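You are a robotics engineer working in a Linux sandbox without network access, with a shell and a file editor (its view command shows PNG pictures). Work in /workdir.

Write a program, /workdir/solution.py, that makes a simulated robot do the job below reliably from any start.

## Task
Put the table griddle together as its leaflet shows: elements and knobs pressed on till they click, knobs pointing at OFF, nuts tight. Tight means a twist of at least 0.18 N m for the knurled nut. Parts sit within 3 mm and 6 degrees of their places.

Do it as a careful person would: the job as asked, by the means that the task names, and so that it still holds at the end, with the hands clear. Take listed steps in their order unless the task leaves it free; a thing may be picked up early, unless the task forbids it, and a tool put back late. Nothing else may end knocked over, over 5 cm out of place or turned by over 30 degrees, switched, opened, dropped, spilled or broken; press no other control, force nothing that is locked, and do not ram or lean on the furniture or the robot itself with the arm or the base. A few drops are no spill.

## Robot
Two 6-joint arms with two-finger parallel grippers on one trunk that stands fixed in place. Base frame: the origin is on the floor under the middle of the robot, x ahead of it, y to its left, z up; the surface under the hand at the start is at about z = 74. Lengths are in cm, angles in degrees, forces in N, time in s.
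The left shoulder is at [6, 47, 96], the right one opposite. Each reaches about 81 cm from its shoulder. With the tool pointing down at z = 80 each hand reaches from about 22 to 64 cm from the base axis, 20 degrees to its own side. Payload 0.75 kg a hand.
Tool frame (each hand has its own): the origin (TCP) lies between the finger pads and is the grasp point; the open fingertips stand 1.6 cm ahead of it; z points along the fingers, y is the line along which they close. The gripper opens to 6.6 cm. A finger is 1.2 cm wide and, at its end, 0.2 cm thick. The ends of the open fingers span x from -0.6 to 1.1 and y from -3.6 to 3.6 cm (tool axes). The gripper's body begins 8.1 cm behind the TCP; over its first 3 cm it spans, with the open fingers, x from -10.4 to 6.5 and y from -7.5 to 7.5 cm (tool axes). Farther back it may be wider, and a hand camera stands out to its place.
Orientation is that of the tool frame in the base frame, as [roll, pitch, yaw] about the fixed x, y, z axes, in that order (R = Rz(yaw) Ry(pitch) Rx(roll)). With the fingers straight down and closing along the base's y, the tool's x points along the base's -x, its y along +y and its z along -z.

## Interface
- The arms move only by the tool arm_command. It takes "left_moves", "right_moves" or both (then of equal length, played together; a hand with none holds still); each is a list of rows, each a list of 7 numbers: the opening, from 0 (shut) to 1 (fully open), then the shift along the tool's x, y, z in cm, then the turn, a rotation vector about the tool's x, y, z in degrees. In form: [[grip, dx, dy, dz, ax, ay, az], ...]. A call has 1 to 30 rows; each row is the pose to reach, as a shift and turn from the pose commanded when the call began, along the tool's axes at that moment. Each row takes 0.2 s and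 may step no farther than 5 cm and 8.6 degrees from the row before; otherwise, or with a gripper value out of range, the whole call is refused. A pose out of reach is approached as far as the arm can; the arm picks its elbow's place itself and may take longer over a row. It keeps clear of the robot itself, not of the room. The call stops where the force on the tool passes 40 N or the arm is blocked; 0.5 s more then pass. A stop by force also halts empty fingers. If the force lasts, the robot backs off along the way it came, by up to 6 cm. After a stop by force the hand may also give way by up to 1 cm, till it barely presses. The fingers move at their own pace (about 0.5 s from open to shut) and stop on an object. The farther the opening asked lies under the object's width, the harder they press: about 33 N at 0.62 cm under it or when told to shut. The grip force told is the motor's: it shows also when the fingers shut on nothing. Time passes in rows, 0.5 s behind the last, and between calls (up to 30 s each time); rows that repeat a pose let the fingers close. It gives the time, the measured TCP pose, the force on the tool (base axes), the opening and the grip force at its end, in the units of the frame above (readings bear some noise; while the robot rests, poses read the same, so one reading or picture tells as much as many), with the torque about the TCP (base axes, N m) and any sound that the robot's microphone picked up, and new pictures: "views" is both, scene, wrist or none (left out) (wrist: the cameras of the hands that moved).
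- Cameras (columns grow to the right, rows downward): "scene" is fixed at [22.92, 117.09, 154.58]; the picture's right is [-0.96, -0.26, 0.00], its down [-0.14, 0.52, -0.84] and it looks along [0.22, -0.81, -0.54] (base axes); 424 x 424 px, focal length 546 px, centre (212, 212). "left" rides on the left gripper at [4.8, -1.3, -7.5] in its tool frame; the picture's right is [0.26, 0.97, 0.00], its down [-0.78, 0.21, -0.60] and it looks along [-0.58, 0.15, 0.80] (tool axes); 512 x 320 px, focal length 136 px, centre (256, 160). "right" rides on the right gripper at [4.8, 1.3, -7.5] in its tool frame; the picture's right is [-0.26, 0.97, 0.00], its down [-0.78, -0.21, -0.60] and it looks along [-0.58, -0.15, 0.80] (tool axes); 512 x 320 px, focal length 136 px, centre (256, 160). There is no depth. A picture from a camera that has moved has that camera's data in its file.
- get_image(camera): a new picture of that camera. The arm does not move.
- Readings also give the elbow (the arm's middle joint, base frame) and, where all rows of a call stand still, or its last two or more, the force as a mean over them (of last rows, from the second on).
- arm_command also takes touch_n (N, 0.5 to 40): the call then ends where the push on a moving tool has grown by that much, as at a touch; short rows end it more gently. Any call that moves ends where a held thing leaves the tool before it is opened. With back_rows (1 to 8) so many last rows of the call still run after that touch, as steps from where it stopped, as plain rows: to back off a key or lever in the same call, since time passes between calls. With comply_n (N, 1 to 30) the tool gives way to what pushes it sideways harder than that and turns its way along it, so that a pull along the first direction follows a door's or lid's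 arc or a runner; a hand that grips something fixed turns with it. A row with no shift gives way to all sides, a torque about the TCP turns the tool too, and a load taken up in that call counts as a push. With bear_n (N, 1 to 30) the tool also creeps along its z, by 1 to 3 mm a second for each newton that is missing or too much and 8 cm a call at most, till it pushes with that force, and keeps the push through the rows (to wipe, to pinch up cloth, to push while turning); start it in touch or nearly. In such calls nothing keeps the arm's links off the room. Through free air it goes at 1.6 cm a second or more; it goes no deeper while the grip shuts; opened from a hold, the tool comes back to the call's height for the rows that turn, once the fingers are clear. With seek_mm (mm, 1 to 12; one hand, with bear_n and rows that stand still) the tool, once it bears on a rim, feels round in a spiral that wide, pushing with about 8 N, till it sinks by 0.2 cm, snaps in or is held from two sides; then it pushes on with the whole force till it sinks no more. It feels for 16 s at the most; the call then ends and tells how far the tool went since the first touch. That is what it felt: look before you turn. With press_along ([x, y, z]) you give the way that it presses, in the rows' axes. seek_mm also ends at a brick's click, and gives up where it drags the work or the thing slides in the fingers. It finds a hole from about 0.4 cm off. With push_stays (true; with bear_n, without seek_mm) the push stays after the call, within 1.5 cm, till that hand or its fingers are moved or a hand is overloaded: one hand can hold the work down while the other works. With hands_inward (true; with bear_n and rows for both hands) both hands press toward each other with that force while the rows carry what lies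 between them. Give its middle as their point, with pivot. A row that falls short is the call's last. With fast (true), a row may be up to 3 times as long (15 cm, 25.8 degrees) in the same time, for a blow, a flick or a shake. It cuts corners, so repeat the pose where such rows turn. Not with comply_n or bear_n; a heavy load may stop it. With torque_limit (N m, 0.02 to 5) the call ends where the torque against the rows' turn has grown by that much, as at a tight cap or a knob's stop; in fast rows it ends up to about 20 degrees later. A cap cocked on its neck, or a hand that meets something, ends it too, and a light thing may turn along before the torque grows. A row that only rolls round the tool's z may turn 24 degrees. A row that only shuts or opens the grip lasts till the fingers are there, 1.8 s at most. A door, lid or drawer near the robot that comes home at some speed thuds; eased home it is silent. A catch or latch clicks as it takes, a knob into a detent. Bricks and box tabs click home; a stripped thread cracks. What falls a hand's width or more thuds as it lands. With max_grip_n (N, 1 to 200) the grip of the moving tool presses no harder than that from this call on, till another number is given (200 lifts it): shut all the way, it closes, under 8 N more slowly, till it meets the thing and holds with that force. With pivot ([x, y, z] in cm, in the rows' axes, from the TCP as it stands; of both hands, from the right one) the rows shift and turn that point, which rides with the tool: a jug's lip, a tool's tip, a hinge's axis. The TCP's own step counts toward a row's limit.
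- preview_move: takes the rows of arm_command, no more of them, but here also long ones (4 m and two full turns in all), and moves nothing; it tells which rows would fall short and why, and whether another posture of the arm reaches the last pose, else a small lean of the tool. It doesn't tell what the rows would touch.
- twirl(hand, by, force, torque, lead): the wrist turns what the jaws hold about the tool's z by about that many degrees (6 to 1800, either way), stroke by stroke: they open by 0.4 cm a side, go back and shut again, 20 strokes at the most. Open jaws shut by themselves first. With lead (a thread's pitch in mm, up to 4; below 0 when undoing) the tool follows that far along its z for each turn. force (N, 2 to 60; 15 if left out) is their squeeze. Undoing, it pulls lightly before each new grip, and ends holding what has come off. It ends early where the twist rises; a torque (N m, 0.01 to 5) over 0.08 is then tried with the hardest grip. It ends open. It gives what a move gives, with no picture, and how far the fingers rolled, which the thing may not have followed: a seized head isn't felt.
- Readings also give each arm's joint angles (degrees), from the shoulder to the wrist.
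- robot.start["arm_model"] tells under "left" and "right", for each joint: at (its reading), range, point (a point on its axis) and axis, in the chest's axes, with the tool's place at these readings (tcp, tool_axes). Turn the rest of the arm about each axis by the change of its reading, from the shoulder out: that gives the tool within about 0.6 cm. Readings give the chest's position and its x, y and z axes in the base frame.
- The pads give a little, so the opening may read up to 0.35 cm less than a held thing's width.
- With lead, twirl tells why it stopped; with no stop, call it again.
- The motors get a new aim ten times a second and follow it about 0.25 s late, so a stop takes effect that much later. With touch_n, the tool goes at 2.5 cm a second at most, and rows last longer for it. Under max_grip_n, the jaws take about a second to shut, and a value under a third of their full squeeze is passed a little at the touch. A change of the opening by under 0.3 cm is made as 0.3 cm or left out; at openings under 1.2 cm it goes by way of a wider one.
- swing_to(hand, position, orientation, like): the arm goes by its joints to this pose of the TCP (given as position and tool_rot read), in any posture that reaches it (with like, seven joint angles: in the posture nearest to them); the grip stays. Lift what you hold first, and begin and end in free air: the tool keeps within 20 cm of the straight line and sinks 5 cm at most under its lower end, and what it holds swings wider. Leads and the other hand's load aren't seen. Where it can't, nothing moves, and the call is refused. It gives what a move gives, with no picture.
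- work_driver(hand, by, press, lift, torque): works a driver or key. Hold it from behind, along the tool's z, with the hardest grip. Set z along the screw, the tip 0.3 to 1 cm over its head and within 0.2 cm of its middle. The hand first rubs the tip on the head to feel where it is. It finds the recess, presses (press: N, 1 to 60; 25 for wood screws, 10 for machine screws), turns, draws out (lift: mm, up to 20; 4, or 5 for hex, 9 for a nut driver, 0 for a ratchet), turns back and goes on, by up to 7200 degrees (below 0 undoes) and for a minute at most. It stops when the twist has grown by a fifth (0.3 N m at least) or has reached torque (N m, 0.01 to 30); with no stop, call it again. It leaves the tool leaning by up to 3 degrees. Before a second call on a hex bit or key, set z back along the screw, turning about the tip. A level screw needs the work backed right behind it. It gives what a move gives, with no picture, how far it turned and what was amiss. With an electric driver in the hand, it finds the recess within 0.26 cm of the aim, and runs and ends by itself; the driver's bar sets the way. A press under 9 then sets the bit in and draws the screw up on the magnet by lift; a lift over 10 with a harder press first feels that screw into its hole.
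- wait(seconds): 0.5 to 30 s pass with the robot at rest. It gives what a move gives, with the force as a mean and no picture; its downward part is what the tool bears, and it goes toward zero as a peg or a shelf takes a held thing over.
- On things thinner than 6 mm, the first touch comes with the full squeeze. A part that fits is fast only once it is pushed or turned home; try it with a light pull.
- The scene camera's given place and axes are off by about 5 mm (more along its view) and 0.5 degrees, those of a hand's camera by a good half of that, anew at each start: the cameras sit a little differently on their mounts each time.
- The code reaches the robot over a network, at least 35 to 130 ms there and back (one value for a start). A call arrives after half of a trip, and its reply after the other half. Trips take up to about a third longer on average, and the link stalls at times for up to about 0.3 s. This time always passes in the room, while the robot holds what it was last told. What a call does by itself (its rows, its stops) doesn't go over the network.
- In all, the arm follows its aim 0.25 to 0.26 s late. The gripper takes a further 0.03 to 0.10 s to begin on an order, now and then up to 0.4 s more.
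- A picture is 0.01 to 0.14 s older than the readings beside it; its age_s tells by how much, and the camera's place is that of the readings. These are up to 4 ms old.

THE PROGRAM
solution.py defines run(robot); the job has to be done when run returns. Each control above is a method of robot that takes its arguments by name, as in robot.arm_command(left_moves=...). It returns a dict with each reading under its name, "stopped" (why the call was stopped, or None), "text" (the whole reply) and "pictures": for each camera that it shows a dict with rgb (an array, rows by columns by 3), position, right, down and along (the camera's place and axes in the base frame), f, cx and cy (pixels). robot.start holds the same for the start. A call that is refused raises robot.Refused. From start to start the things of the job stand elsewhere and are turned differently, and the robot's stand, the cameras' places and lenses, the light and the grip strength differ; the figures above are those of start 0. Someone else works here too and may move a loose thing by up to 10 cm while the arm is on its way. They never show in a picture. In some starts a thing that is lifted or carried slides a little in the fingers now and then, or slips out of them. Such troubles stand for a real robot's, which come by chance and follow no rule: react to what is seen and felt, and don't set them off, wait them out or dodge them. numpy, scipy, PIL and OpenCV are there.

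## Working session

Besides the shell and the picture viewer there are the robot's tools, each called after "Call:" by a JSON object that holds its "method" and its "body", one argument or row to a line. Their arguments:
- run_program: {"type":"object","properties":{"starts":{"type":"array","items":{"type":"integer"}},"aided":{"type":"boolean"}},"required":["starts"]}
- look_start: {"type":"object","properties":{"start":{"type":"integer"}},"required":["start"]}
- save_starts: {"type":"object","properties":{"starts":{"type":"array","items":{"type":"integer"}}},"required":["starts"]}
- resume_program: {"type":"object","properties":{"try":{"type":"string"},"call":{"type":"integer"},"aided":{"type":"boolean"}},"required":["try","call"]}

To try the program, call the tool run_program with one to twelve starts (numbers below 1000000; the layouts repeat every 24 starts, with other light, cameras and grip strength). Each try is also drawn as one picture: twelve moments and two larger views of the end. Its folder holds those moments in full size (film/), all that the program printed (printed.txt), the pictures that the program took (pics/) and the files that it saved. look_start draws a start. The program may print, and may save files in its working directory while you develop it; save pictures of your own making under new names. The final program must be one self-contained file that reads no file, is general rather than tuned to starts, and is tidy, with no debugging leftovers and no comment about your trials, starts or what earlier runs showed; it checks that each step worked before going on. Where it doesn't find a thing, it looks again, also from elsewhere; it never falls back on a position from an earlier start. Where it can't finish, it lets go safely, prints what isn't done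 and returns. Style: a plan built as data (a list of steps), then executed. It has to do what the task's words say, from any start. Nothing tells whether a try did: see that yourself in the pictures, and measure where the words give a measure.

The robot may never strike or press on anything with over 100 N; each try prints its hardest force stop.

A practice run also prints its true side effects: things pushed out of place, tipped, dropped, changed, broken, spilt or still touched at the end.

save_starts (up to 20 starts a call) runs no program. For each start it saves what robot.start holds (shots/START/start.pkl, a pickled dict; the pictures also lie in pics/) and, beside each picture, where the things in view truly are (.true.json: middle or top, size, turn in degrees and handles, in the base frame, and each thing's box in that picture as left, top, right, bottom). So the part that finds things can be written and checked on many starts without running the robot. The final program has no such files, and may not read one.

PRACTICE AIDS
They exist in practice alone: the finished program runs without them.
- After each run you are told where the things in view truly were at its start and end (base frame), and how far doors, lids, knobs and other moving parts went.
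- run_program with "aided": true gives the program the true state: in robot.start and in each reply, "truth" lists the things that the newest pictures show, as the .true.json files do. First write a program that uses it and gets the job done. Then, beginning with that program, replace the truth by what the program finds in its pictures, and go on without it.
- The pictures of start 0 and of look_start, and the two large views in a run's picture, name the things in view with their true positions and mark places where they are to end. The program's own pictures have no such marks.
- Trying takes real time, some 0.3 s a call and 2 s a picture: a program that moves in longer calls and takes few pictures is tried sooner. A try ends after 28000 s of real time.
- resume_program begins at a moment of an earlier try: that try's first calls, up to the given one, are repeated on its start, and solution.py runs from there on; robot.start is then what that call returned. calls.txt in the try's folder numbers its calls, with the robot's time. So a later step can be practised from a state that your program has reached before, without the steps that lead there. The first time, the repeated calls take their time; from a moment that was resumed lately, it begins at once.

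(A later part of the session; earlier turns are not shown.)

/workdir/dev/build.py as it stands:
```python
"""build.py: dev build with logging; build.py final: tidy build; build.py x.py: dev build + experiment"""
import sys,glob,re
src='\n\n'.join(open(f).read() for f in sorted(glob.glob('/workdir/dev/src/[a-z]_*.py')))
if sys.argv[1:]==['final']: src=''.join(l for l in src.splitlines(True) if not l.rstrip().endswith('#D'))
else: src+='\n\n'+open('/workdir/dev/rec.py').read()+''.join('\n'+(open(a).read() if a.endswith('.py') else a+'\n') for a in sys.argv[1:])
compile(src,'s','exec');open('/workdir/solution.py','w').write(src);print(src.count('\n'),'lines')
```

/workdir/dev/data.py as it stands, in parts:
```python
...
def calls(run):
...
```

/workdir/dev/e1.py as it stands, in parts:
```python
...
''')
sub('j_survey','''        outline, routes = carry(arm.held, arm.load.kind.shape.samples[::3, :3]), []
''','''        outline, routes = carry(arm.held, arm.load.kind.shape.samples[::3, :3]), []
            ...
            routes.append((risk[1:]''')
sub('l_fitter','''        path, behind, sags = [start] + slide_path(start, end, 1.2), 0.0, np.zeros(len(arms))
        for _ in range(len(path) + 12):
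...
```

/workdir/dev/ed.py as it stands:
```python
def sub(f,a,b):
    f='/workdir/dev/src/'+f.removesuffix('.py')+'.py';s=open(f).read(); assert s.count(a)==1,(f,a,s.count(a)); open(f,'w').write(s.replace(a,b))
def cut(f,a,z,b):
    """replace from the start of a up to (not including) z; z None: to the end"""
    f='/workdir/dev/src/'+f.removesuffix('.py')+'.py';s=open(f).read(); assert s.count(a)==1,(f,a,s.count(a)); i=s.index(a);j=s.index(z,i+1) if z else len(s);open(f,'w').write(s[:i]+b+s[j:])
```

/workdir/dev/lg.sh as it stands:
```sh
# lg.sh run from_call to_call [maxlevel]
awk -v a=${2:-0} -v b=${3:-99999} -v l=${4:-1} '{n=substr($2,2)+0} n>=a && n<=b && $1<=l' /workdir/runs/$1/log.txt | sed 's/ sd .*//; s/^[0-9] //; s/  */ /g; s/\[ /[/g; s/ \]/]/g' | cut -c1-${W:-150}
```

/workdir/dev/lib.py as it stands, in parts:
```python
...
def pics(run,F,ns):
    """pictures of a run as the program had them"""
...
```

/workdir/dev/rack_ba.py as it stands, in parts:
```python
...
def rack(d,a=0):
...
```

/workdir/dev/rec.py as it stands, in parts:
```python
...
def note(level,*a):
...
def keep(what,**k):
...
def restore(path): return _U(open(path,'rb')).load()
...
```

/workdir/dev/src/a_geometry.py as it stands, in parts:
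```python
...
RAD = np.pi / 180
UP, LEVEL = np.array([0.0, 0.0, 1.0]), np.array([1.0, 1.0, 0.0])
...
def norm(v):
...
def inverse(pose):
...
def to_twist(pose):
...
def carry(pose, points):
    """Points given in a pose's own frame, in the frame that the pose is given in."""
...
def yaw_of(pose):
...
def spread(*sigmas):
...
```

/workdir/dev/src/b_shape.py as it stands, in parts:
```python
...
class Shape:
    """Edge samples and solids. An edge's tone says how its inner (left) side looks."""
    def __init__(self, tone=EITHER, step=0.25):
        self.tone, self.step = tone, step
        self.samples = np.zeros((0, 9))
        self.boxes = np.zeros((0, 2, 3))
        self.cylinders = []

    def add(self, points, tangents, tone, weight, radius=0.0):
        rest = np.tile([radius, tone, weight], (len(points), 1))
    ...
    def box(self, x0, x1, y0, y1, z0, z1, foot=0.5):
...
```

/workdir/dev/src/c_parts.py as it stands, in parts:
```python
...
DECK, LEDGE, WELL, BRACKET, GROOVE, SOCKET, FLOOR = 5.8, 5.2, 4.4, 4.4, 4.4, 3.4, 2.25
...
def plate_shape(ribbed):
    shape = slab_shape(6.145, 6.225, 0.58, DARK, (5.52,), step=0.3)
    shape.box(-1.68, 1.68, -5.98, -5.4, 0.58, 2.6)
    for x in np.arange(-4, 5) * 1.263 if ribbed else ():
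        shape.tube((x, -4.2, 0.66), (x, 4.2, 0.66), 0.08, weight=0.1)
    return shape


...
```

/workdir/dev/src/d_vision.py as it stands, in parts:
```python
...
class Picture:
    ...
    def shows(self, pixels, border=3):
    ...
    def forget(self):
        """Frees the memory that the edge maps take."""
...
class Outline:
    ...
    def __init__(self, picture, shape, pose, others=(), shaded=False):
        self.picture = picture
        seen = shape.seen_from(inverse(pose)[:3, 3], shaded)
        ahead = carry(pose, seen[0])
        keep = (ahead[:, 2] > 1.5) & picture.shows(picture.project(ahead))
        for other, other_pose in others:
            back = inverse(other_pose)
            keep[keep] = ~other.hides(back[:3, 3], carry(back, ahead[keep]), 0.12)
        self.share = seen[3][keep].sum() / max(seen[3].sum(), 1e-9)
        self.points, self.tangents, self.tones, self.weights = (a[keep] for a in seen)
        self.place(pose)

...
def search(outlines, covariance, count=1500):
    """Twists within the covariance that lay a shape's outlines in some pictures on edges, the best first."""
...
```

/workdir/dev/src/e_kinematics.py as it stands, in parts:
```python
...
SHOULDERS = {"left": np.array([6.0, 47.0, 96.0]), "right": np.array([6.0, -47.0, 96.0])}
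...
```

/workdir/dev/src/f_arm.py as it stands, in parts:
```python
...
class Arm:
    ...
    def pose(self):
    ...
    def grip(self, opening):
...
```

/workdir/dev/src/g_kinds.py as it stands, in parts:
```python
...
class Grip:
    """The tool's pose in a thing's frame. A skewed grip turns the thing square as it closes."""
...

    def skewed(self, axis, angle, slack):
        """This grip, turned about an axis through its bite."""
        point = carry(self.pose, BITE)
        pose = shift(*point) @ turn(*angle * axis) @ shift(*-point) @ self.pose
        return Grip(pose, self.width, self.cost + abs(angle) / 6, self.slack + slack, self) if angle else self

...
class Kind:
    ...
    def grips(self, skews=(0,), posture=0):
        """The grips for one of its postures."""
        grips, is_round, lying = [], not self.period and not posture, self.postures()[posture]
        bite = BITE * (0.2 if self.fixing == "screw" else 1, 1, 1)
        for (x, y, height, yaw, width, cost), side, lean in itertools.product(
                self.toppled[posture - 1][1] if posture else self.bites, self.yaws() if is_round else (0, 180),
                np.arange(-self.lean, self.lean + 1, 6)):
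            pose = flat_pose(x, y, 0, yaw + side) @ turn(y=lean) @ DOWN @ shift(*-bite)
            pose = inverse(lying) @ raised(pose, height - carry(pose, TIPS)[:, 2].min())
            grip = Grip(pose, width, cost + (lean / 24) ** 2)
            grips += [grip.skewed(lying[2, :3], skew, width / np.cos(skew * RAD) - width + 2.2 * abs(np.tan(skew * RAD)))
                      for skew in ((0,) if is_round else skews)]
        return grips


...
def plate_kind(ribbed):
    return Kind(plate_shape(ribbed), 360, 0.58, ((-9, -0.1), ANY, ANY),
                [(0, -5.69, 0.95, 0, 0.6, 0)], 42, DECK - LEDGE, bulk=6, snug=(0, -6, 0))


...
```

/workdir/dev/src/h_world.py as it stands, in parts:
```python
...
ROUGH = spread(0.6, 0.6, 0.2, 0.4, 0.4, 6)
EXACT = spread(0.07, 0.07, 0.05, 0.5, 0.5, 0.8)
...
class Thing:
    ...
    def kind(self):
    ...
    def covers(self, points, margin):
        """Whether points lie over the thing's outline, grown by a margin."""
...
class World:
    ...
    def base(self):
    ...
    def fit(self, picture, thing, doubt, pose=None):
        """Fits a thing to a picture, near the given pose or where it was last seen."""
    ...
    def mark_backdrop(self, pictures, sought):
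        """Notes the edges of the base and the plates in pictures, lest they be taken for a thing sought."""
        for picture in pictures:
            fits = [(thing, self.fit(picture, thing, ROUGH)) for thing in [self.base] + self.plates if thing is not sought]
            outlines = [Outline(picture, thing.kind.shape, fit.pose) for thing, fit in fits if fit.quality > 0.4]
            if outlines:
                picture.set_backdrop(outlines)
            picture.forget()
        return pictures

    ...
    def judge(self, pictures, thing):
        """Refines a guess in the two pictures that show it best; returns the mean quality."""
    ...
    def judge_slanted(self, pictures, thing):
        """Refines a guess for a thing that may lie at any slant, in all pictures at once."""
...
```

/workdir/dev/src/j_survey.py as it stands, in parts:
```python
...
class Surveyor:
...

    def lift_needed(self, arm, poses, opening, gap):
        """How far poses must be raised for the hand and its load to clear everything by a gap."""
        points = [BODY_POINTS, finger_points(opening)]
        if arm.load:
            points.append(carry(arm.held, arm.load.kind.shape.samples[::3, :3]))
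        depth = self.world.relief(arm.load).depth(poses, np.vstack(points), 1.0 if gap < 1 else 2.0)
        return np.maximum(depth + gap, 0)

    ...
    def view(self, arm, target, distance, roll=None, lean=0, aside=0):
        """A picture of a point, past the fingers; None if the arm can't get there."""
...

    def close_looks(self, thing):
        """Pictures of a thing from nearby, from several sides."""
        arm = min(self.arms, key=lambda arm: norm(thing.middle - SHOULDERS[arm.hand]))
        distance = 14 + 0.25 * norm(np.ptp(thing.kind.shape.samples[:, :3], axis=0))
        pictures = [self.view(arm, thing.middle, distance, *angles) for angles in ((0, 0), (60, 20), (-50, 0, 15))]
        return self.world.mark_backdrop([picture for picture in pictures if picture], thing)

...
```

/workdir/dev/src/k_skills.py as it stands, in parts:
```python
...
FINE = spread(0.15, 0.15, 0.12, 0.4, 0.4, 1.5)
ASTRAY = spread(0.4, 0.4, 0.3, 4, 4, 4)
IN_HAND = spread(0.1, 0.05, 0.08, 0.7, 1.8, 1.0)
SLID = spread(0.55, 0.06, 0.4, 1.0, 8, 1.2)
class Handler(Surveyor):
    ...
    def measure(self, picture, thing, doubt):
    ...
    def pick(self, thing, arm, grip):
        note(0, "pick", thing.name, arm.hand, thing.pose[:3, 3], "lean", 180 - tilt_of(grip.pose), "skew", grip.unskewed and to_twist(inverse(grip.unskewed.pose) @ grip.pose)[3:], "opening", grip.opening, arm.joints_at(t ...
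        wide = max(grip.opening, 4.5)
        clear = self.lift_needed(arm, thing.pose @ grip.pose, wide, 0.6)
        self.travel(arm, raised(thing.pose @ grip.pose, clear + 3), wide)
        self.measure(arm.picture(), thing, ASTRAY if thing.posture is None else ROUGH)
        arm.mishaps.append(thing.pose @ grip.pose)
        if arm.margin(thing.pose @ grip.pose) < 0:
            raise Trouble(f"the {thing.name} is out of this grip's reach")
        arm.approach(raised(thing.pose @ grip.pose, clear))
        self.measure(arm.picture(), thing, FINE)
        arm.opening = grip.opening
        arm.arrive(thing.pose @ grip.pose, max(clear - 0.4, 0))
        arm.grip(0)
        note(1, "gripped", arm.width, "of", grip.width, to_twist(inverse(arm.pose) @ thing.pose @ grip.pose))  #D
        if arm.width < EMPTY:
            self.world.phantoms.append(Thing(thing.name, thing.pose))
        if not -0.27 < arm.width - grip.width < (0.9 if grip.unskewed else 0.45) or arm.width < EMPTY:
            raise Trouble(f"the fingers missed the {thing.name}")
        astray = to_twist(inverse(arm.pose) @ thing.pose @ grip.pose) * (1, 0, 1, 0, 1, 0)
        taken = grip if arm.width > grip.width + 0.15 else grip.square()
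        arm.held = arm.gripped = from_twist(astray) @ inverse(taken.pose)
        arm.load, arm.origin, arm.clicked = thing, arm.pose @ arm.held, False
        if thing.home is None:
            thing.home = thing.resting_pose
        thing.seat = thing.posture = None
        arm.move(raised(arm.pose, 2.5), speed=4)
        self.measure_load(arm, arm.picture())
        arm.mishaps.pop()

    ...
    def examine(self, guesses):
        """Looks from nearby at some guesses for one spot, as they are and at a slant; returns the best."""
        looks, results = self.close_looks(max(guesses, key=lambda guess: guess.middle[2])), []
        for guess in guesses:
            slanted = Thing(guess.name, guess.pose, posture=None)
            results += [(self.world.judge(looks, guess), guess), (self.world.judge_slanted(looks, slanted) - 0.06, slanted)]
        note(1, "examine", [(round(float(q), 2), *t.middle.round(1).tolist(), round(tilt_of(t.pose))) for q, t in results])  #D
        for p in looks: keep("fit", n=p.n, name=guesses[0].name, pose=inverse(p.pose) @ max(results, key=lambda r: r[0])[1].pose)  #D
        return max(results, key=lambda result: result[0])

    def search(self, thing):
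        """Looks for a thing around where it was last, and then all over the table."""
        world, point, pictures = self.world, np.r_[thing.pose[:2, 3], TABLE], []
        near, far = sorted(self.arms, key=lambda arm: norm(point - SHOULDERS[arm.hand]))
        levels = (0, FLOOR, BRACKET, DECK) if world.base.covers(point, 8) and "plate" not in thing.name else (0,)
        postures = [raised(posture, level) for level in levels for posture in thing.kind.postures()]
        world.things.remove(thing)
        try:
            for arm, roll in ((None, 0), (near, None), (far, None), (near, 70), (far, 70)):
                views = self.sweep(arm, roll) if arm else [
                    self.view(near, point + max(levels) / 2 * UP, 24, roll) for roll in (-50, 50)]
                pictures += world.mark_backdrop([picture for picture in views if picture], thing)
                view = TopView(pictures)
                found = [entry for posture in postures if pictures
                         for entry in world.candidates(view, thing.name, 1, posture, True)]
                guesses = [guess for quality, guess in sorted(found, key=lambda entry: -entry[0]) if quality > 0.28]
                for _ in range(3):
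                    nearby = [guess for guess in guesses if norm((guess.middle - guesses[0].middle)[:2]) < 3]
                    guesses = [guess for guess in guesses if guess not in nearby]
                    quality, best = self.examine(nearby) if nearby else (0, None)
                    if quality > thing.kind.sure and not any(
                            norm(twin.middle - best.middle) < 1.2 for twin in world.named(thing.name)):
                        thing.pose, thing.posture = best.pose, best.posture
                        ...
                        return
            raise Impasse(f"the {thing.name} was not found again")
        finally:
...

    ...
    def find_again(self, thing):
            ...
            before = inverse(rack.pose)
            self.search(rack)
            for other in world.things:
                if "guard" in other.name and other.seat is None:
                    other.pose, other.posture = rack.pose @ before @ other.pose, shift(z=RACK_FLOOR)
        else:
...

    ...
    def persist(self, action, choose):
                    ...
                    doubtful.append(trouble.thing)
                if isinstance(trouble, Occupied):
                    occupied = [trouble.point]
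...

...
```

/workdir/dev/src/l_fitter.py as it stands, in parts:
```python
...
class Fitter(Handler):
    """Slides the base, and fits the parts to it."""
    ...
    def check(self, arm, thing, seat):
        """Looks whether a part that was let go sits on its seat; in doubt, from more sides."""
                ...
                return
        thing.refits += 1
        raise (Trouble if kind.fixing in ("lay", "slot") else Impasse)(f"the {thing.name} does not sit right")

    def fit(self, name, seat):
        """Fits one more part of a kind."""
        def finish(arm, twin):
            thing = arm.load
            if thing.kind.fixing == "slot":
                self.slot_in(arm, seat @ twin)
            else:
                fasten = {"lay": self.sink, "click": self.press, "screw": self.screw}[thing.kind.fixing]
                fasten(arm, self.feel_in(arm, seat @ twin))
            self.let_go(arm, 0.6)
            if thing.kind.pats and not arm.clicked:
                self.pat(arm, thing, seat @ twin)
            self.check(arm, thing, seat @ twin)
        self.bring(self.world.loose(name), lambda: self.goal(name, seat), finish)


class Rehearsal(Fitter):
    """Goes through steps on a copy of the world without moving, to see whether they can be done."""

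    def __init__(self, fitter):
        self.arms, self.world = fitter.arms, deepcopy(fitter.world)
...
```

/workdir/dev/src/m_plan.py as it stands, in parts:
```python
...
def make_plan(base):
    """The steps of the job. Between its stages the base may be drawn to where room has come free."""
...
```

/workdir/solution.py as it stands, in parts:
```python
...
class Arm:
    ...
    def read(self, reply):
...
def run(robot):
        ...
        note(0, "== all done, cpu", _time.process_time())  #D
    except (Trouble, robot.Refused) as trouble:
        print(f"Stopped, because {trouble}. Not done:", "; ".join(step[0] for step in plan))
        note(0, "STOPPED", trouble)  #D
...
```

View /workdir/v/a.png

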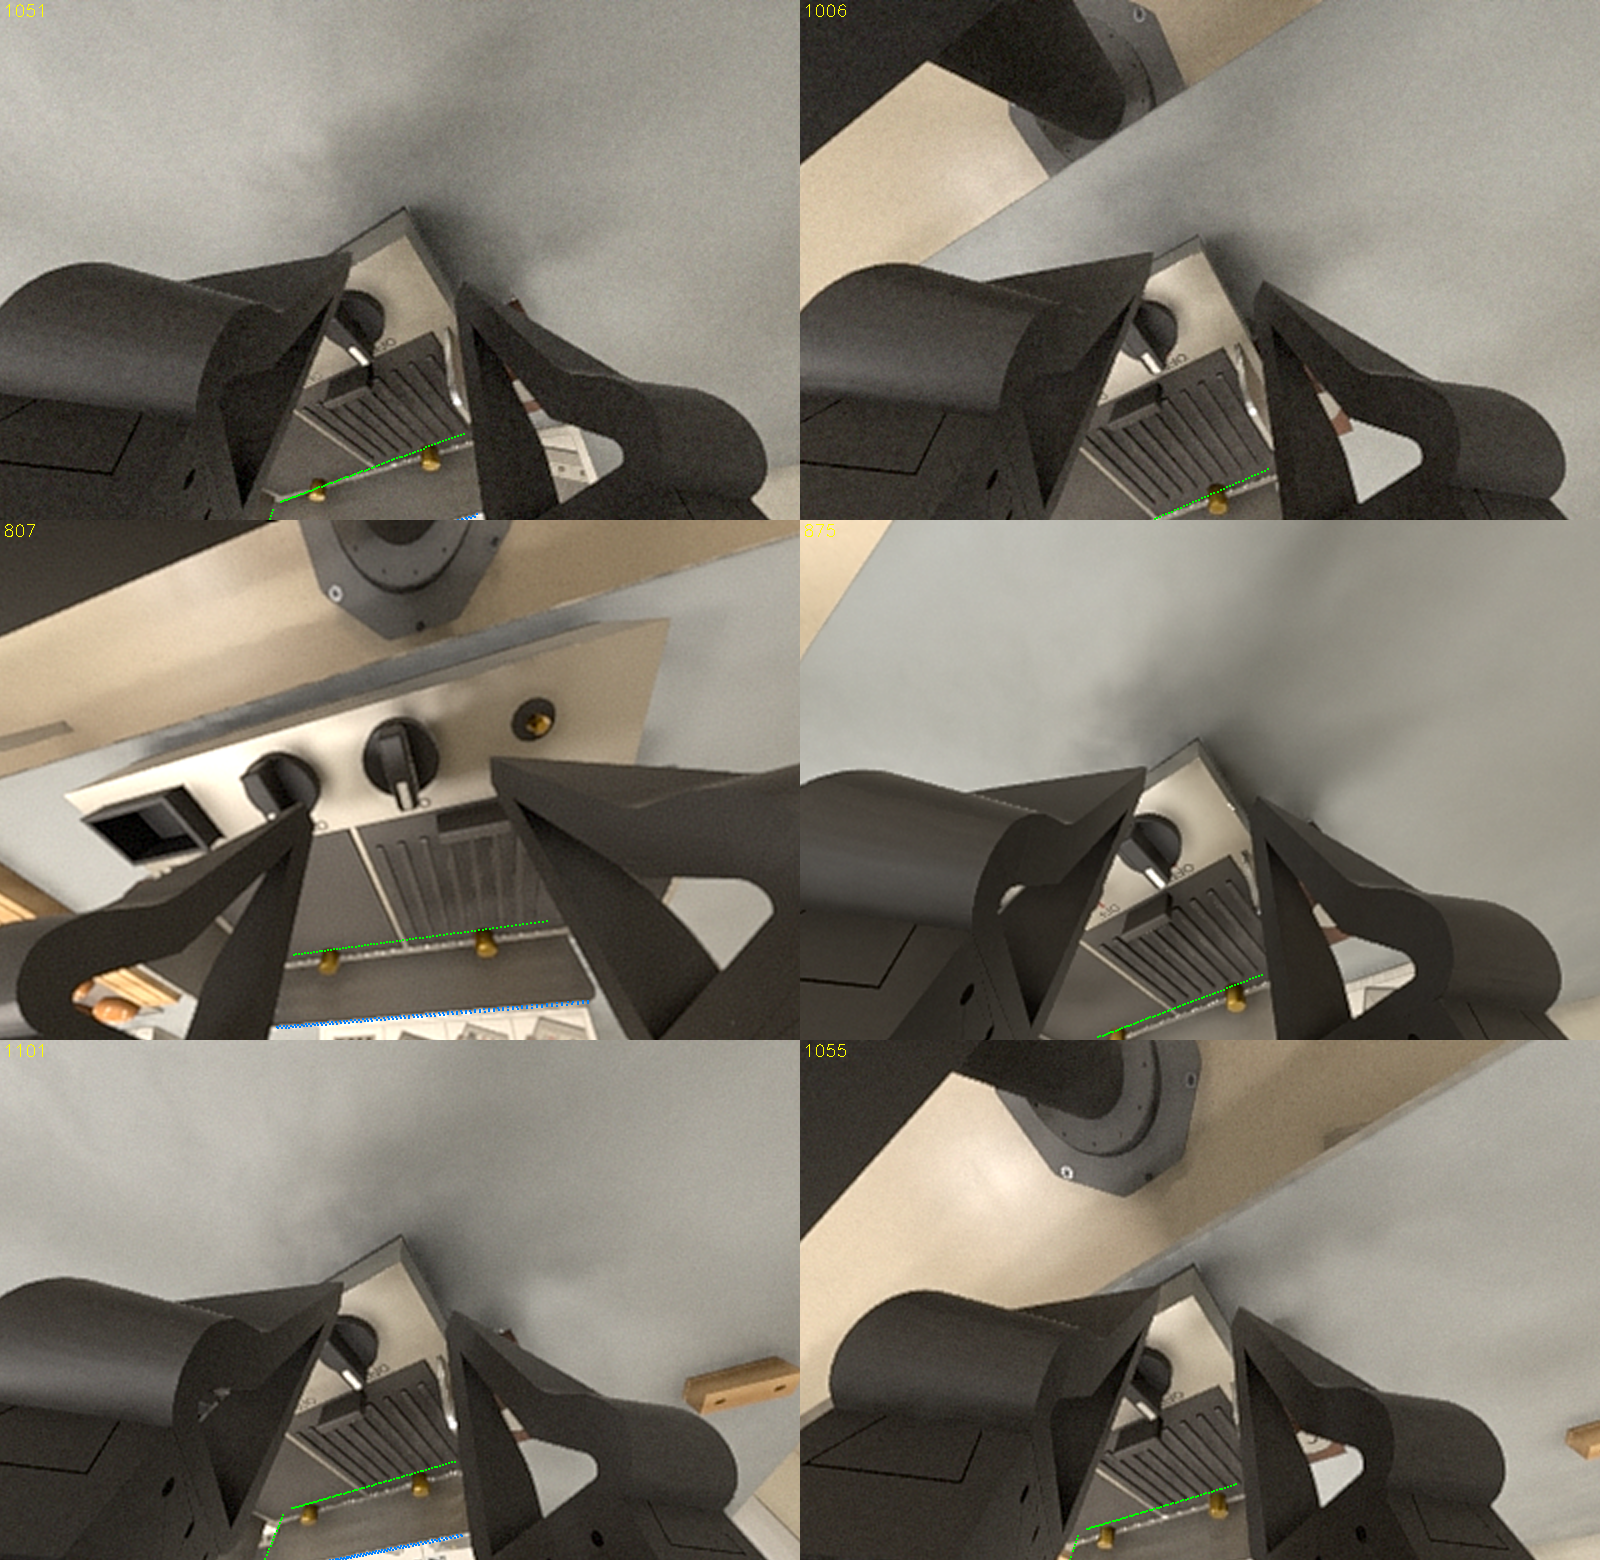

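```bash
cd /workdir/dev; cat > t6.py <<'EOF'
from lib import *
import re,sys,collections
LOGLEVEL=0
MARG=[0.12]
_h=Shape.hides
def hides(s,eye,points,margin=-0.015,reach=1.0): return _h(s,eye,points,MARG[0] if margin==0.12 else margin,reach)
Shape.hides=hides
R=collections.defaultdict(list)
for run in sys.argv[1:]:
    C=[(int(m[1]),m[2]) for l in open(f'/workdir/runs/{run}/log.txt') for m in [re.match(r'0 \[(\d+) \d+s\] CHECK (.*?) seated',l)] if m and re.search('rest|handle|pin|cup',m[2])]
    L=calls(run);F=restore(f'/workdir/runs/{run}/state_1.pkl')[0];W=F.world;W.phantoms=[]
    seats=[a for _,f,a in make_plan(W.base) if f is Fitter.fit]
    P=pics(run,F,[n for n,_ in C])
    for n,name in C:
        k=[k for nm,k,r in L if nm=='data:fit' and k['n']==n and k['name']=='base'][-1]
        f=[k for nm,k,r in L if nm=='data:fit' and k['n']==n and k['name']==name][-1]
        p=P[n];base=Thing('base',p.pose@k['pose']);d=base.pose@inverse(k['cam']@k['expected'])
        seat=min([s for a,s in seats if a==name],key=lambda s:norm((k['pose']@s-f['pose'])[:3,3]))
        th=Thing(name,base.pose@seat,posture=None);pts=th.kind.shape.samples[:,:3]*(1 if th.kind.period else UP);row=[]
        W.things=[base]+[Thing(a,d@b) for a,b in k['others'] if a!=name]
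        for MARG[0] in (0.12,0.0,-0.1):
            a,b=W.fit(p,th,EXACT),W.fit(p,th,ASTRAY);o=inverse(th.pose)@p.pose@b.pose
            g=carry(o,pts)-pts;g[:,2]*=np.where(g[:,2]>0,.6,.4);g=np.linalg.norm(g,axis=1).max()
            row+=[a.quality,b.quality,g,g>th.kind.leeway]
        R[name].append(row);p.forget()
for k,v in R.items(): print(k,len(v),np.mean(v,axis=0))
EOF
python t6.py 038_start74 038_start76 038_start77 038_start78 034_start75 034_start82 > /tmp/a.txt & python t6.py 038_start79 038_start83 034_start86 034_start89 031_start53 031_start54 > /tmp/b.txt; wait; cat /tmp/a.txt /tmp/b.txt; sed -n 1,60p src/f_arm.py
```

```text
ceramic rest 13 [0.82 0.83 0.16 0.08 0.82 0.84 0.22 0.08 0.8  0.84 0.23 0.08]
lock pin 14 [0.65 0.68 0.26 0.29 0.65 0.68 0.24 0.14 0.66 0.68 0.2  0.14]
side handle 12 [0.71 0.73 0.2  0.08 0.71 0.72 0.18 0.08 0.7  0.72 0.15 0.  ]
grease cup 6 [0.67 0.72 0.2  0.   0.67 0.71 0.2  0.   0.64 0.71 0.25 0.17]
ceramic rest 14 [0.82 0.84 0.14 0.14 0.81 0.84 0.15 0.07 0.79 0.83 0.14 0.14]
lock pin 14 [0.68 0.73 0.24 0.14 0.67 0.7  0.21 0.07 0.66 0.71 0.2  0.07]
side handle 12 [0.7  0.71 0.21 0.   0.69 0.69 0.2  0.08 0.69 0.69 0.17 0.08]
grease cup 6 [0.69 0.71 0.27 0.17 0.68 0.7  0.29 0.33 0.68 0.7  0.26 0.33]
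# --------------------------------------------------------------------------------------
# The arms. Poses are where the tool truly is; aims are the joint angles it is told.
# --------------------------------------------------------------------------------------

ROW_CM, ROW_DEGREES, ROW_ROLL, ROWS_PER_CALL = 4.8, 8.3, 23.0, 30
ROLL = np.eye(6)[5]
STIFFNESS = np.array([105.0, 460.0, 395.0, 135.0, 240.0, 18.0])  # N cm for each degree
WAIST_STRAIN = 6.7  # the waist's motor gives out a little beyond this many degrees

# Friction leaves each joint about this far from its aim after it moved up or down its range.
# The arm's weight adds a sag that grows as it reaches out.
LAGS = np.array([(-0.13, 0.08, 0.13, -0.12, -0.3, -0.13), (0.13, 1.6, 0.6, 0.17, 0.08, 0.13)])
SAG = np.array([0.0, 0.6, 0.34, 0.0, 0.0, 0.0])
RUN_UP = np.array([0.3, 0.0, 0.6, 0.4, 0.3, 0.4])


class Trouble(Exception):
    """A step did not work out as planned."""


class Missing(Trouble):
    """A thing is not seen where it was."""

    def __init__(self, thing):
        super().__init__(f"the {thing.name} is not seen where it should be")
        self.thing = thing


class Occupied(Trouble):
    """Something lies at a spot that seemed to be free."""

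    def __init__(self, point):
        super().__init__("something lies at the spot that was chosen")
        self.point = point


class Impasse(Trouble):
    """Trying again would not help."""


class Arm:
    def __init__(self, robot, hand):
        self.robot, self.hand = robot, hand
        self.side = 1 if hand == "left" else -1
        self.friction = LAGS.copy()
        self.mishaps = []
        self.opening = OPEN
        self.load = self.held = self.gripped = self.origin = None
        self.clicked = False
        self.read(robot.start)
        self.aim, self.aim_known = self.joints, False
        picture = Picture(robot.start["pictures"][hand])
        self.known = Calibration(hand, inverse(tool_pose(hand, self.joints)) @ picture.pose)

    def read(self, reply):
        pose = shift(*reply[self.hand + "_position"])
        pose[:3, :3] = Rotation.from_euler("xyz", reply[self.hand + "_tool_rot"], True).as_matrix()
        self.joints = joints_for(self.hand, pose)
        self.width = reply[self.hand + "_grip_width"]
        for sound in re.findall(r"\b(?:snap|click|pop)\b", reply["text"]):
```

```bash
cd /workdir/dev; cat > e.py <<'EOF'
from ed import *
sub('b_shape','''        self.cylinders = []
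''','''        self.cylinders = []
        self.clearance = 0.12  # by how much the sight of an edge has to miss other things
''')
sub('d_vision','ahead[keep]), 0.12)','ahead[keep]), shape.clearance)')
sub('c_parts','''    shape.box(-1.68, 1.68, -5.98, -5.4, 0.58, 2.6)
''','''    shape.box(-1.68, 1.68, -5.98, -5.4, 0.58, 2.6)
    shape.clearance = -0.1  # on its seat it lies flush with the deck
''')
sub('f_arm','''class Occupied(Trouble):''','''class Askew(Trouble):
    """A thing sits askew on its seat, and it is known how."""


class Occupied(Trouble):''')
sub('g_kinds','DECK - LEDGE, bulk=6,','DECK - LEDGE, leeway=0.28, bulk=6,')
sub('g_kinds','''            grips += [grip.skewed(lying[2, :3], skew, width / np.cos(skew * RAD) - width + 2.2 * abs(np.tan(skew * RAD)))
                      for skew in ((0,) if is_round else skews)]
''','''            grips += [grip.skewed(lying[2, :3], skew) for skew in ((0,) if is_round else skews)]
''')
sub('g_kinds','def skewed(self, axis, angle, slack):','def skewed(self, axis, angle):')
sub('g_kinds','''        return Grip(pose, self.width, self.cost + abs(angle) / 6,''','''        slack = self.width / np.cos(angle * RAD) - self.width + 2.2 * abs(np.tan(angle * RAD))
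        return Grip(pose, self.width, self.cost + abs(angle) / 6,''')
sub('h_world','''        for picture in pictures:
            fits = [(thing, self.fit(picture, thing, ROUGH)) for thing in [self.base] + self.plates if thing is not sought]
''','''        known = [thing for thing in [self.base] + self.plates if thing is not sought]
        for picture in pictures:
            fits = [(thing, self.fit(picture, thing, ROUGH)) for thing in known]
''')
sub('j_survey','''    def close_looks(self, thing):
        """Pictures of a thing from nearby, from several sides."""
        arm = min(self.arms, key=lambda arm: norm(thing.middle - SHOULDERS[arm.hand]))
''','''    def side_view(self, arm, thing, lean):
        """A picture of a long thing's broad side, with both its ends in sight."""
        bearing = np.arctan2(*(thing.middle - SHOULDERS[arm.hand])[1::-1]) / RAD
        roll = (yaw_of(thing.pose) - bearing) % 180 - 90
        return self.view(arm, thing.middle, 23, roll, round(lean * np.cos(roll * RAD)), lean * np.sin(roll * RAD))

    def close_looks(self, thing):
        """Pictures of a thing from nearby, from several sides."""
        arm = self.nearest_first(thing.middle)[0]
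''')
sub('j_survey','''    def lift_needed(''','''    def nearest_first(self, point):
        return sorted(self.arms, key=lambda arm: norm(point - SHOULDERS[arm.hand]))

    def lift_needed(''')
sub('k_skills','near, far = sorted(self.arms, key=lambda arm: norm(point - SHOULDERS[arm.hand]))','near, far = self.nearest_first(point)')
sub('k_skills','''        levels = (0, FLOOR, BRACKET, DECK) if world.base.covers(point, 8) and "plate" not in thing.name else (0,)
''','''        on_base = world.base.covers(point, 8) and thing.kind.bites and "plate" not in thing.name
        levels = (0, FLOOR, BRACKET, DECK) if on_base else (0,)
''')
sub('k_skills','''            results += [(self.world.judge(looks, guess), guess), (self.world.judge_slanted(looks, slanted) - 0.06, slanted)]
''','''            results.append((self.world.judge(looks, guess), guess))
            results.append((self.world.judge_slanted(looks, slanted) - 0.06, slanted))
''')
sub('k_skills','''            self.search(rack)
''','''            self.search(rack)
            for picture in filter(None, [self.side_view(self.nearest_first(rack.middle)[0], rack, 10)]):
                self.shows(picture, rack, ROUGH + LENGTHWISE)
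''')
sub('k_skills','''IN_HAND = ''','''LENGTHWISE = spread(1.5, 0, 0, 0, 0, 0)
PERCHED = LENGTHWISE + spread(0, 0.05, 0.4, 3, 2.5, 0.2)
IN_HAND = ''')
sub('k_skills','''        self.measure(arm.picture(), thing, ASTRAY if thing.posture is None else ROUGH)
''','''        self.measure(arm.picture(), thing, ASTRAY if thing.posture is None and thing.kind.fixing != "slot" else ROUGH)
''')
sub('k_skills','''                if isinstance(trouble, Occupied):''','''                if isinstance(trouble, Askew):
                    doubtful = []
                if isinstance(trouble, Occupied):''')
sub('l_fitter','''        thing.refits += 1
        raise (Trouble if kind.fixing in ("lay", "slot") else Impasse)(f"the {thing.name} does not sit right")
''','''        thing.refits += 1
        trouble = Impasse if kind.fixing in ("click", "screw") else Askew if thing in self.world.plates else Trouble
        raise trouble(f"the {thing.name} does not sit right")

    def check_ends(self, thing, seat):
        """Looks at a sheet from the side, to see whether one of its ends rests on the groove's rim."""
        base, length = self.world.base, np.ptp(thing.kind.shape.samples[:, 0])
        perched = []
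        for arm in self.nearest_first(thing.middle):
            picture = self.side_view(arm, thing, 35)
            if picture and self.shows(picture, base, FINE * 9):
                fit = self.world.fit(picture, thing, PERCHED, base.pose @ seat)
                offset = inverse(base.pose @ seat) @ picture.pose @ fit.pose
                note(0, "CHECK ENDS", thing.name, arm.hand, fit.quality, fit.share, to_twist(offset))  #D
                keep("fit", n=picture.n, name=thing.name, pose=fit.pose)  #D
                if abs(offset[2, 0]) * length < 0.7:
                    return
                perched.append((fit.quality, offset))
        if perched:
            thing.pose = base.pose @ seat @ max(perched, key=lambda entry: entry[0])[1]
            thing.seat = None
            raise Askew(f"one end of the {thing.name} rests on the rim")
''')
sub('l_fitter','''            self.check(arm, thing, seat @ twin)
''','''            self.check(arm, thing, seat @ twin)
            if thing.kind.fixing == "slot":
                self.check_ends(thing, seat @ twin)
''')
EOF
python e.py; grep -n "def spread" -A4 src/a_geometry.py; sed -n 60,290p src/f_arm.py
```

```text
98:def spread(*sigmas):
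99-    return np.diag(np.square(np.array(sigmas, float)))
100-
101-
102-def moved_spread(pose, covariance):
        pose = shift(*reply[self.hand + "_position"])
        pose[:3, :3] = Rotation.from_euler("xyz", reply[self.hand + "_tool_rot"], True).as_matrix()
        self.joints = joints_for(self.hand, pose)
        self.width = reply[self.hand + "_grip_width"]
        for sound in re.findall(r"\b(?:snap|click|pop)\b", reply["text"]):
            self.clicked = sound != "pop"
        self.force = np.array(reply[self.hand + "_contact_force"])

    @property
    def pose(self):
        return tool_pose(self.hand, self.joints + self.known.offsets)

    @property
    def lags(self):
        return self.lags_at(self.joints)

    def lags_at(self, joints):
        return self.friction + SAG * max(joints[1] / 60, 0) ** 3

    def joints_at(self, poses):
        return joints_for(self.hand, poses) - self.known.offsets

    def margin(self, poses):
        return joint_margin(self.joints_at(poses))

    def picture(self, masked=True):
        picture = Picture(self.robot.get_image(camera=self.hand)["pictures"][self.hand])
        picture.hand, picture.joints = self.hand, self.joints
        picture.pose = self.known.camera(self.joints)
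        if masked:
            picture.covered = finger_mask(picture, self.known.mount, self.width)
        picture.n = self.robot._n  #D
        return picture

    def lose_aim(self):
        """Rows count from the last aim. After a stop, that is only known roughly."""
        self.aim = np.clip(self.joints - self.lags.mean(axis=0), JOINT_LOW, JOINT_HIGH)
        self.aim_known = False

    def fix_aim(self):
        """In free air, sets the aim anew."""
        if not self.aim_known:
            pose = tool_pose(self.hand, self.aim)
            like = np.insert(self.aim * (-self.side, 1, 1, -self.side, 1, -self.side), 2, 0)
            angles = Rotation.from_matrix(pose[:3, :3]).as_euler("xyz", degrees=True)
            try:
                self.read(self.robot.swing_to(hand=self.hand, position=pose[:3, 3].tolist(),
                                              orientation=angles.tolist(), like=like.tolist()))
            except self.robot.Refused:
                return
            self.aim_known = True

    def line(self, start, end, speed):
        """Joint readings, a row apart, that take the tool straight from one to another."""
        first, last = tool_pose(self.hand, start), tool_pose(self.hand, end)
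        swing = norm((jacobian(self.hand, (start + end) / 2) @ (end - start))[3:])
        rows = int(max(norm((last - first)[:3, 3]) / (0.2 * speed), swing / 7.5)) + 1
        steps = np.r_[0.4, np.ones(rows - 1), 0.5, 0.15] if rows > 2 else np.ones(rows)
        path = []
        for part in np.cumsum(steps) / steps.sum():
            between = start + part * (end - start)
            pose = tool_pose(self.hand, between)
            pose[:3, 3] = (first + part * (last - first))[:3, 3]
            joints = between + wrap(joints_for(self.hand, pose) - between)
            path.append(np.clip(joints, JOINT_LOW, JOINT_HIGH))
        return path

    def aims_for(self, path, least=0.02):
        """The aims that draw the joints along a path in spite of their friction."""
        aims, aim, reached = [], self.aim, self.joints
        for joints in path:
            moves = np.abs(joints - reached) > least
            aim = np.where(moves, joints - np.where(joints > reached, *self.lags_at(joints)), aim)
            reached = np.where(moves, joints, reached)
            aims.append(aim)
        return aims

    def track(self, *poses, speed=20.0):
        """The aims that go straight from pose to pose through free air."""
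        path = [self.joints]
        for pose in poses:
            path += self.line(path[-1], self.joints_at(pose), speed)
        return self.aims_for(path[1:] + path[-1:])

    def move(self, *poses, speed=20.0, opening=None):
        self.play(self.track(*poses, speed=speed), opening)

    def glide(self, poses, speed):
        """Goes along closely spaced poses, speeding up and slowing down gently."""
        poses = np.array([self.pose, *poses])
        steps = [to_twist(inverse(a) @ b) for a, b in zip(poses, poses[1:])]
        rows = np.cumsum([0] + [max(norm(step[:3]) / (0.2 * speed), norm(step[3:]) / 7, 1e-6) for step in steps])
        paces = np.r_[0.25, 0.5, 0.75, np.ones(max(int(rows[-1]) - 2, 0)), 0.75, 0.5, 0.25, 0]
        times = np.cumsum(paces) / paces.sum() * rows[-1]
        self.play(self.aims_for(np.array([np.interp(times, rows, joint) for joint in self.joints_at(poses).T]).T))

    def play(self, aims, opening=None):
        if opening is not None:
            self.opening = opening
        play_together({self: aims})

    def grip(self, opening):
        self.play([self.aim] * 2, opening)

    def slopes(self, point):
        """How a point of the tool shifts, and the tool turns, for one degree of each joint."""
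        slopes = adjoint(shift(*-point)) @ jacobian(self.hand, self.joints + self.known.offsets)
        return np.kron(np.eye(2), self.pose[:3, :3]) @ slopes

    def error(self, pose, point):
        """The shift of a point of the tool, and the turn, that would take it to a pose."""
        now = self.pose
        return np.r_[carry(pose, point) - carry(now, point), to_twist(pose @ inverse(now))[3:]]

    def strain(self, force, point=BITE):
        """How far the aims must lie beyond the joints to put a force on a point of the tool."""
        return self.slopes(point)[:3].T @ force / RAD / STIFFNESS

    def lean(self, force):
        """The strain for a sideways force. The wrist is given more, against its friction."""
        return self.strain(force) * (1, 1, 1, 1, 3, 1)

    def steps(self, point, way):
        """The joint steps that shift a point of the tool a short way while the elbow rests."""
        slopes = self.slopes(point) * np.c_[[1, 1, 1, 0.02, 0.02, 0.1]] * (1, 1, 0, 1, 1, 1)
        return np.linalg.pinv(slopes, 1e-5)[:, :3] @ way

    def approach(self, pose, point=BITE, clear=0.0, beyond=0.0):
        """Comes down on a pose precisely: every joint takes a run-up and slows down.

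        Over the last clear cm the way is straight down. Beyond is for feeling what lies there.
        """
        goal, down = self.joints_at(pose), self.steps(point, -UP)
        ways = np.where(down < -0.02, -1, 1)
        path = [self.joints - down * max(clear + 0.6 + self.error(pose, point)[2], 0)]
        for left in (1, 1, 0.65, 0.4, 0.2, 0.07, 0):
            path.append(goal - down * (clear + 0.7 * left) - ways * RUN_UP * left)
        for left in np.linspace(1, 0, int(np.ceil((clear + beyond) / 0.22)) + 1)[1:]:
            path.append(goal + down * (beyond - (clear + beyond) * left ** 1.4))
        self.play(self.aims_for(path, 1e-6))
        if not beyond:
            slot = (ways < 0) * 1, range(6)
            self.friction[slot] += 0.3 * np.clip(self.joints - self.aim - self.lags[slot], -0.3, 0.3)
        note(3, "approach", self.error(pose, point), "lag", self.joints - self.aim, "F", self.force)  #D

    def arrive(self, pose, clear):
        """Approaches a pose, and again if the first time leaves the fingers off their place."""
        drift = np.zeros(3)
        for _ in range(3):
            self.approach(shift(*drift) @ pose, clear=clear)
            error = self.error(pose, BITE)[:3]
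            if norm(error) > 1.0:
                raise Trouble("the hand does not get to its place")
            if norm(error * (0.5, 0.5, 1)) < 0.17:
                return
            drift += 0.4 * error

    def land(self, pose, point):
        """Comes down short of a pose, and goes on in small steps until something bears the tool."""
        self.approach(raised(pose, 0.35), point, 0.3, 0.05)
        start = self.error(pose, point)[2]
        for way in np.arange(0.1, 1.2, 0.1):
            self.ramp(self.steps(point, -0.1 * UP), 1)
            note(3, "land", way, self.error(pose, point)[2] - start, self.force)  #D
            if self.error(pose, point)[2] - start < way - 0.13:
                return

    def ramp(self, steps, rows, **options):
        """Moves the aims on by some steps, evenly."""
        play_together({self: np.linspace(self.aim, self.aim + steps, rows + 1)[1:]}, **options)

    def relax(self):
        """Stops pushing."""
        self.ramp(self.joints - self.lags.mean(axis=0) - self.aim, 2)

    def bear(self, force, point=BITE):
        """Presses down with about this force on what the tool touches."""
        strain = self.strain(-force * UP, point)
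        self.ramp(self.joints + strain - np.where(strain > 0, *self.lags) - self.aim, 4)

    def sway(self, force):
        """Leans to all sides in turn, and twists a little to and fro."""
        angles = np.arange(12) * np.pi / 3
        self.play([self.aim + self.lean(force * np.array([np.cos(angle), np.sin(angle), 0]))
                   + ROLL * 0.7 * force * np.sin(angle / 2) for angle in angles] + [self.aim])

    def rub(self, force):
        """Leans one way and then the other in a light touch, and presses down at each end."""
        self.bear(2)
        strokes = ((0.5, 0), (1, 0), (1, 0), (1, 0), (1, 4), (1, 8), (1, 8), (0.5, 2), (0, 0))
        self.play([self.aim + self.lean(side * part * force) + self.strain(-down * UP)
                   for side in (1, -1) for part, down in strokes])


def play_together(tracks, **options):
    """Sends aims for one arm or both. Rows too long for one step are split."""
    arms, rows = list(tracks), [np.array([arm.aim for arm in tracks])]
    for row in range(max(map(len, tracks.values()))):
        ahead = [np.clip([track[min(row, len(track) - 1)] for track in tracks.values()],
                         JOINT_LOW - 0.6, JOINT_HIGH + 0.6)]
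        while ahead:
            steps = [to_twist(inverse(tool_pose(arm.hand, old)) @ tool_pose(arm.hand, new))
                     for arm, old, new in zip(arms, rows[-1], ahead[-1])]
            if all(norm(step[:3]) < ROW_CM and norm(step[3:]) < (ROW_DEGREES if norm(step[:5]) > 1e-6 else ROW_ROLL)
                   for step in steps):
                rows.append(ahead.pop())
            else:
                ahead.append((rows[-1] + ahead[-1]) / 2)
    for first in range(1, len(rows), ROWS_PER_CALL):
        batch, moves = np.array(rows[first:first + ROWS_PER_CALL]), {}
        for arm, aims in zip(arms, np.swapaxes(batch, 0, 1)):
            back, grip = inverse(tool_pose(arm.hand, arm.aim)), min(arm.opening / OPEN, 1.0)
            moves[arm.hand + "_moves"] = [
                np.r_[grip, to_twist(back @ tool_pose(arm.hand, aim))].tolist() for aim in aims]
        reply = arms[0].robot.arm_command(**moves, **options)
        for arm, aim in zip(arms, batch[-1]):
            arm.read(reply)
            arm.aim = aim
            if reply["stopped"] or f"{arm.hand} hand out of reach" in reply["text"]:
                arm.lose_aim()
        # A call also ends where open fingers come off a thing that both have touched; that does no harm.
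        came_off = re.search(r"row (\d+).*left the tool", reply["stopped"] or "")
        if came_off and all(arm.opening for arm in arms):
            left = rows[first + int(came_off[1]):] or rows[-1:]
            return play_together(dict(zip(arms, np.swapaxes(left, 0, 1))), **options)
        if reply["stopped"]:
            raise Trouble(f"the arm stopped ({reply['stopped']})")
```

```bash
cd /workdir/dev; for r in 74 76 81; do n=$(grep "TROUBLE the arm stopped" ../runs/038_start$r/log.txt | tail -1 | sed 's/^0 \[\([0-9]*\) .*/\1/'); echo "--- $r $n"; W=210 sh lg.sh 038_start$r $((n-7)) $((n+8)) 2 | grep -v "measure"; done
```

```text
--- 74 906
[899 1666s] slide 34 [0.4 0.47 -0.35 11.5 1.6 1.5 -13. -0. 2.] [0.46 0.18 -0.23 8.4 4.6 4.4 -24. -18. 8.]
[900 1667s] slide 33 [0.02 0.45 -0.52 12.8 2.4 2.2 -14. -2. 8.] [0.11 0.09 -0.33 8.4 4.9 6.8 -20. -17. 6.]
[902 1670s] slide 32 [-1.57 -0.41 -0.58 13. 2.9 4.6 -12. 1. -0.] [-0.6 -0.58 -0.69 8.5 5.3 8.6 -14. -12. 2.]
[903 1672s] slide 30 [-0.73 -0.02 -0.57 10.4 1.7 4.6 -12. 2. -1.] [0.45 -0.18 -0.63 7.2 4.8 9.3 -26. -20. 16.]
[904 1673s] slide 30 [-0.74 -0.03 -0.57 11. 1.9 4.3 -14. 4. 1.] [0.45 -0.18 -0.63 5.3 4. 12. -23. -19. 12.]
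[905 1674s] slide 30 [-0.74 -0.03 -0.57 10.6 1.7 4.5 -13. 2. 1.] [0.45 -0.18 -0.63 4.9 3.7 12. -22. -16. 13.]
[912 1687s] base moved [38.07 -8.03 74.34] -85.33
[912 1687s] hold left 0.04 [-14.4 -10.15 4.35] 0.0
[912 1687s] hold right 0.04 [14.4 -10.15 4.35] 0.0
--- 76 1002
[995 1841s] slide 31 [-0.56 0.32 -0.77 9. -0.4 7.6 -11. 4. 3.] [0.7 -0.15 -0.72 9.4 4.4 12. -25. -20. 10.]
[996 1842s] slide 31 [-0.57 0.31 -0.76 9.3 -0.1 8.5 -12. 7. 2.] [0.69 -0.16 -0.72 8.9 4.3 12. -23. -18. 12.]
[997 1844s] slide 30 [-0.67 0.28 -0.88 9. -0.1 8.9 -12. 4. 2.] [0.74 -0.18 -0.72 9.1 4.5 12. -26. -22. 10.]
[998 1845s] slide 30 [-0.68 0.29 -0.88 9.6 0.2 9.5 -13. 6. 3.] [0.74 -0.18 -0.73 8.1 4.3 12. -27. -21. 11.]
[999 1846s] slide 30 [-0.68 0.29 -0.88 10.3 0.6 10.5 -14. 6. 4.] [0.74 -0.18 -0.72 6.8 4. 12. -23. -20. 10.]
[1000 1848s] slide 29 [-0.47 0.35 -0.95 9.9 0.5 11.6 -14. 6. 2.] [1.09 -0.09 -0.73 7. 4.2 12. -27. -22. 12.]
[1001 1850s] slide 29 [-0.54 0.31 -0.94 11. 1. 12. -14. 4. 5.] [1.04 -0.12 -0.73 6.3 4.1 12. -23. -18. 9.]
[1008 1862s] base moved [40.6 -4.06 74.03] -90.0
[1008 1862s] hold left 0.02 [-14.4 -10.15 4.35] 0.0
[1008 1862s] hold right 0.05 [14.4 -10.15 4.35] 0.0
--- 81 945
[938 1775s] slide 9 [0.18 0.45 -1.25 13.1 4.7 12. -22. 3. 9.] [-0.05 -0.35 -0.79 4.6 6.8 11.4 -16. -15. -1.]
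[939 1777s] slide 8 [0.43 0.54 -1.24 13.6 4.9 12. -25. 5. 13.] [0.22 -0.27 -0.78 4.3 6.8 11.1 -19. -19. 1.]
[940 1778s] slide 7 [0.24 0.52 -1.25 14.5 5.3 12. -20. 2. 3.] [-0.01 -0.3 -0.78 4.5 6.9 11.5 -18. -17. 4.]
[941 1780s] slide 6 [0.14 0.48 -1.25 14.4 5.4 12. -20. 3. 0.] [-0.06 -0.35 -0.77 4.3 7. 12. -18. -15. 2.]
[943 1782s] slide 5 [-1.95 -0.82 -1.24 14.4 5.4 12. -13. -0. 6.] [-0.31 -1.11 -1.13 4. 7. 12. -9. -9. -0.]
[944 1784s] slide 3 [-1. -0.47 -1.21 11.1 3.3 12. -21. 9. 10.] [0.71 -0.83 -1. 3.3 5.6 11.8 -22. -18. 11.]
[951 1797s] base moved [51.49 -1.26 74.17] -85.41
[951 1797s] == step 24 cpu 104.53
[951 1797s] choose 0.04 [(0.2, 'right')]
[951 1797s] pick pin block right [56.7 -27.21 74.] lean 6.0 skew None opening 4.06 [21.68 48.62 71.27 -0.3 53.19 -9.33]
```

```bash
cd /workdir/dev; cat > e.py <<'EOF'
from ed import *
sub('m_plan','''    except (Trouble, robot.Refused) as trouble:
''','''    except Exception as trouble:
        if not isinstance(trouble, Trouble): note(0, "STOPPED by a bug", _tb.format_exc())  #D
''')
EOF
python e.py; python build.py; cp -r src src_bak5; python -c "import ast;ast.parse(open('/workdir/solution.py').read())"
```

```text
2969 lines
```

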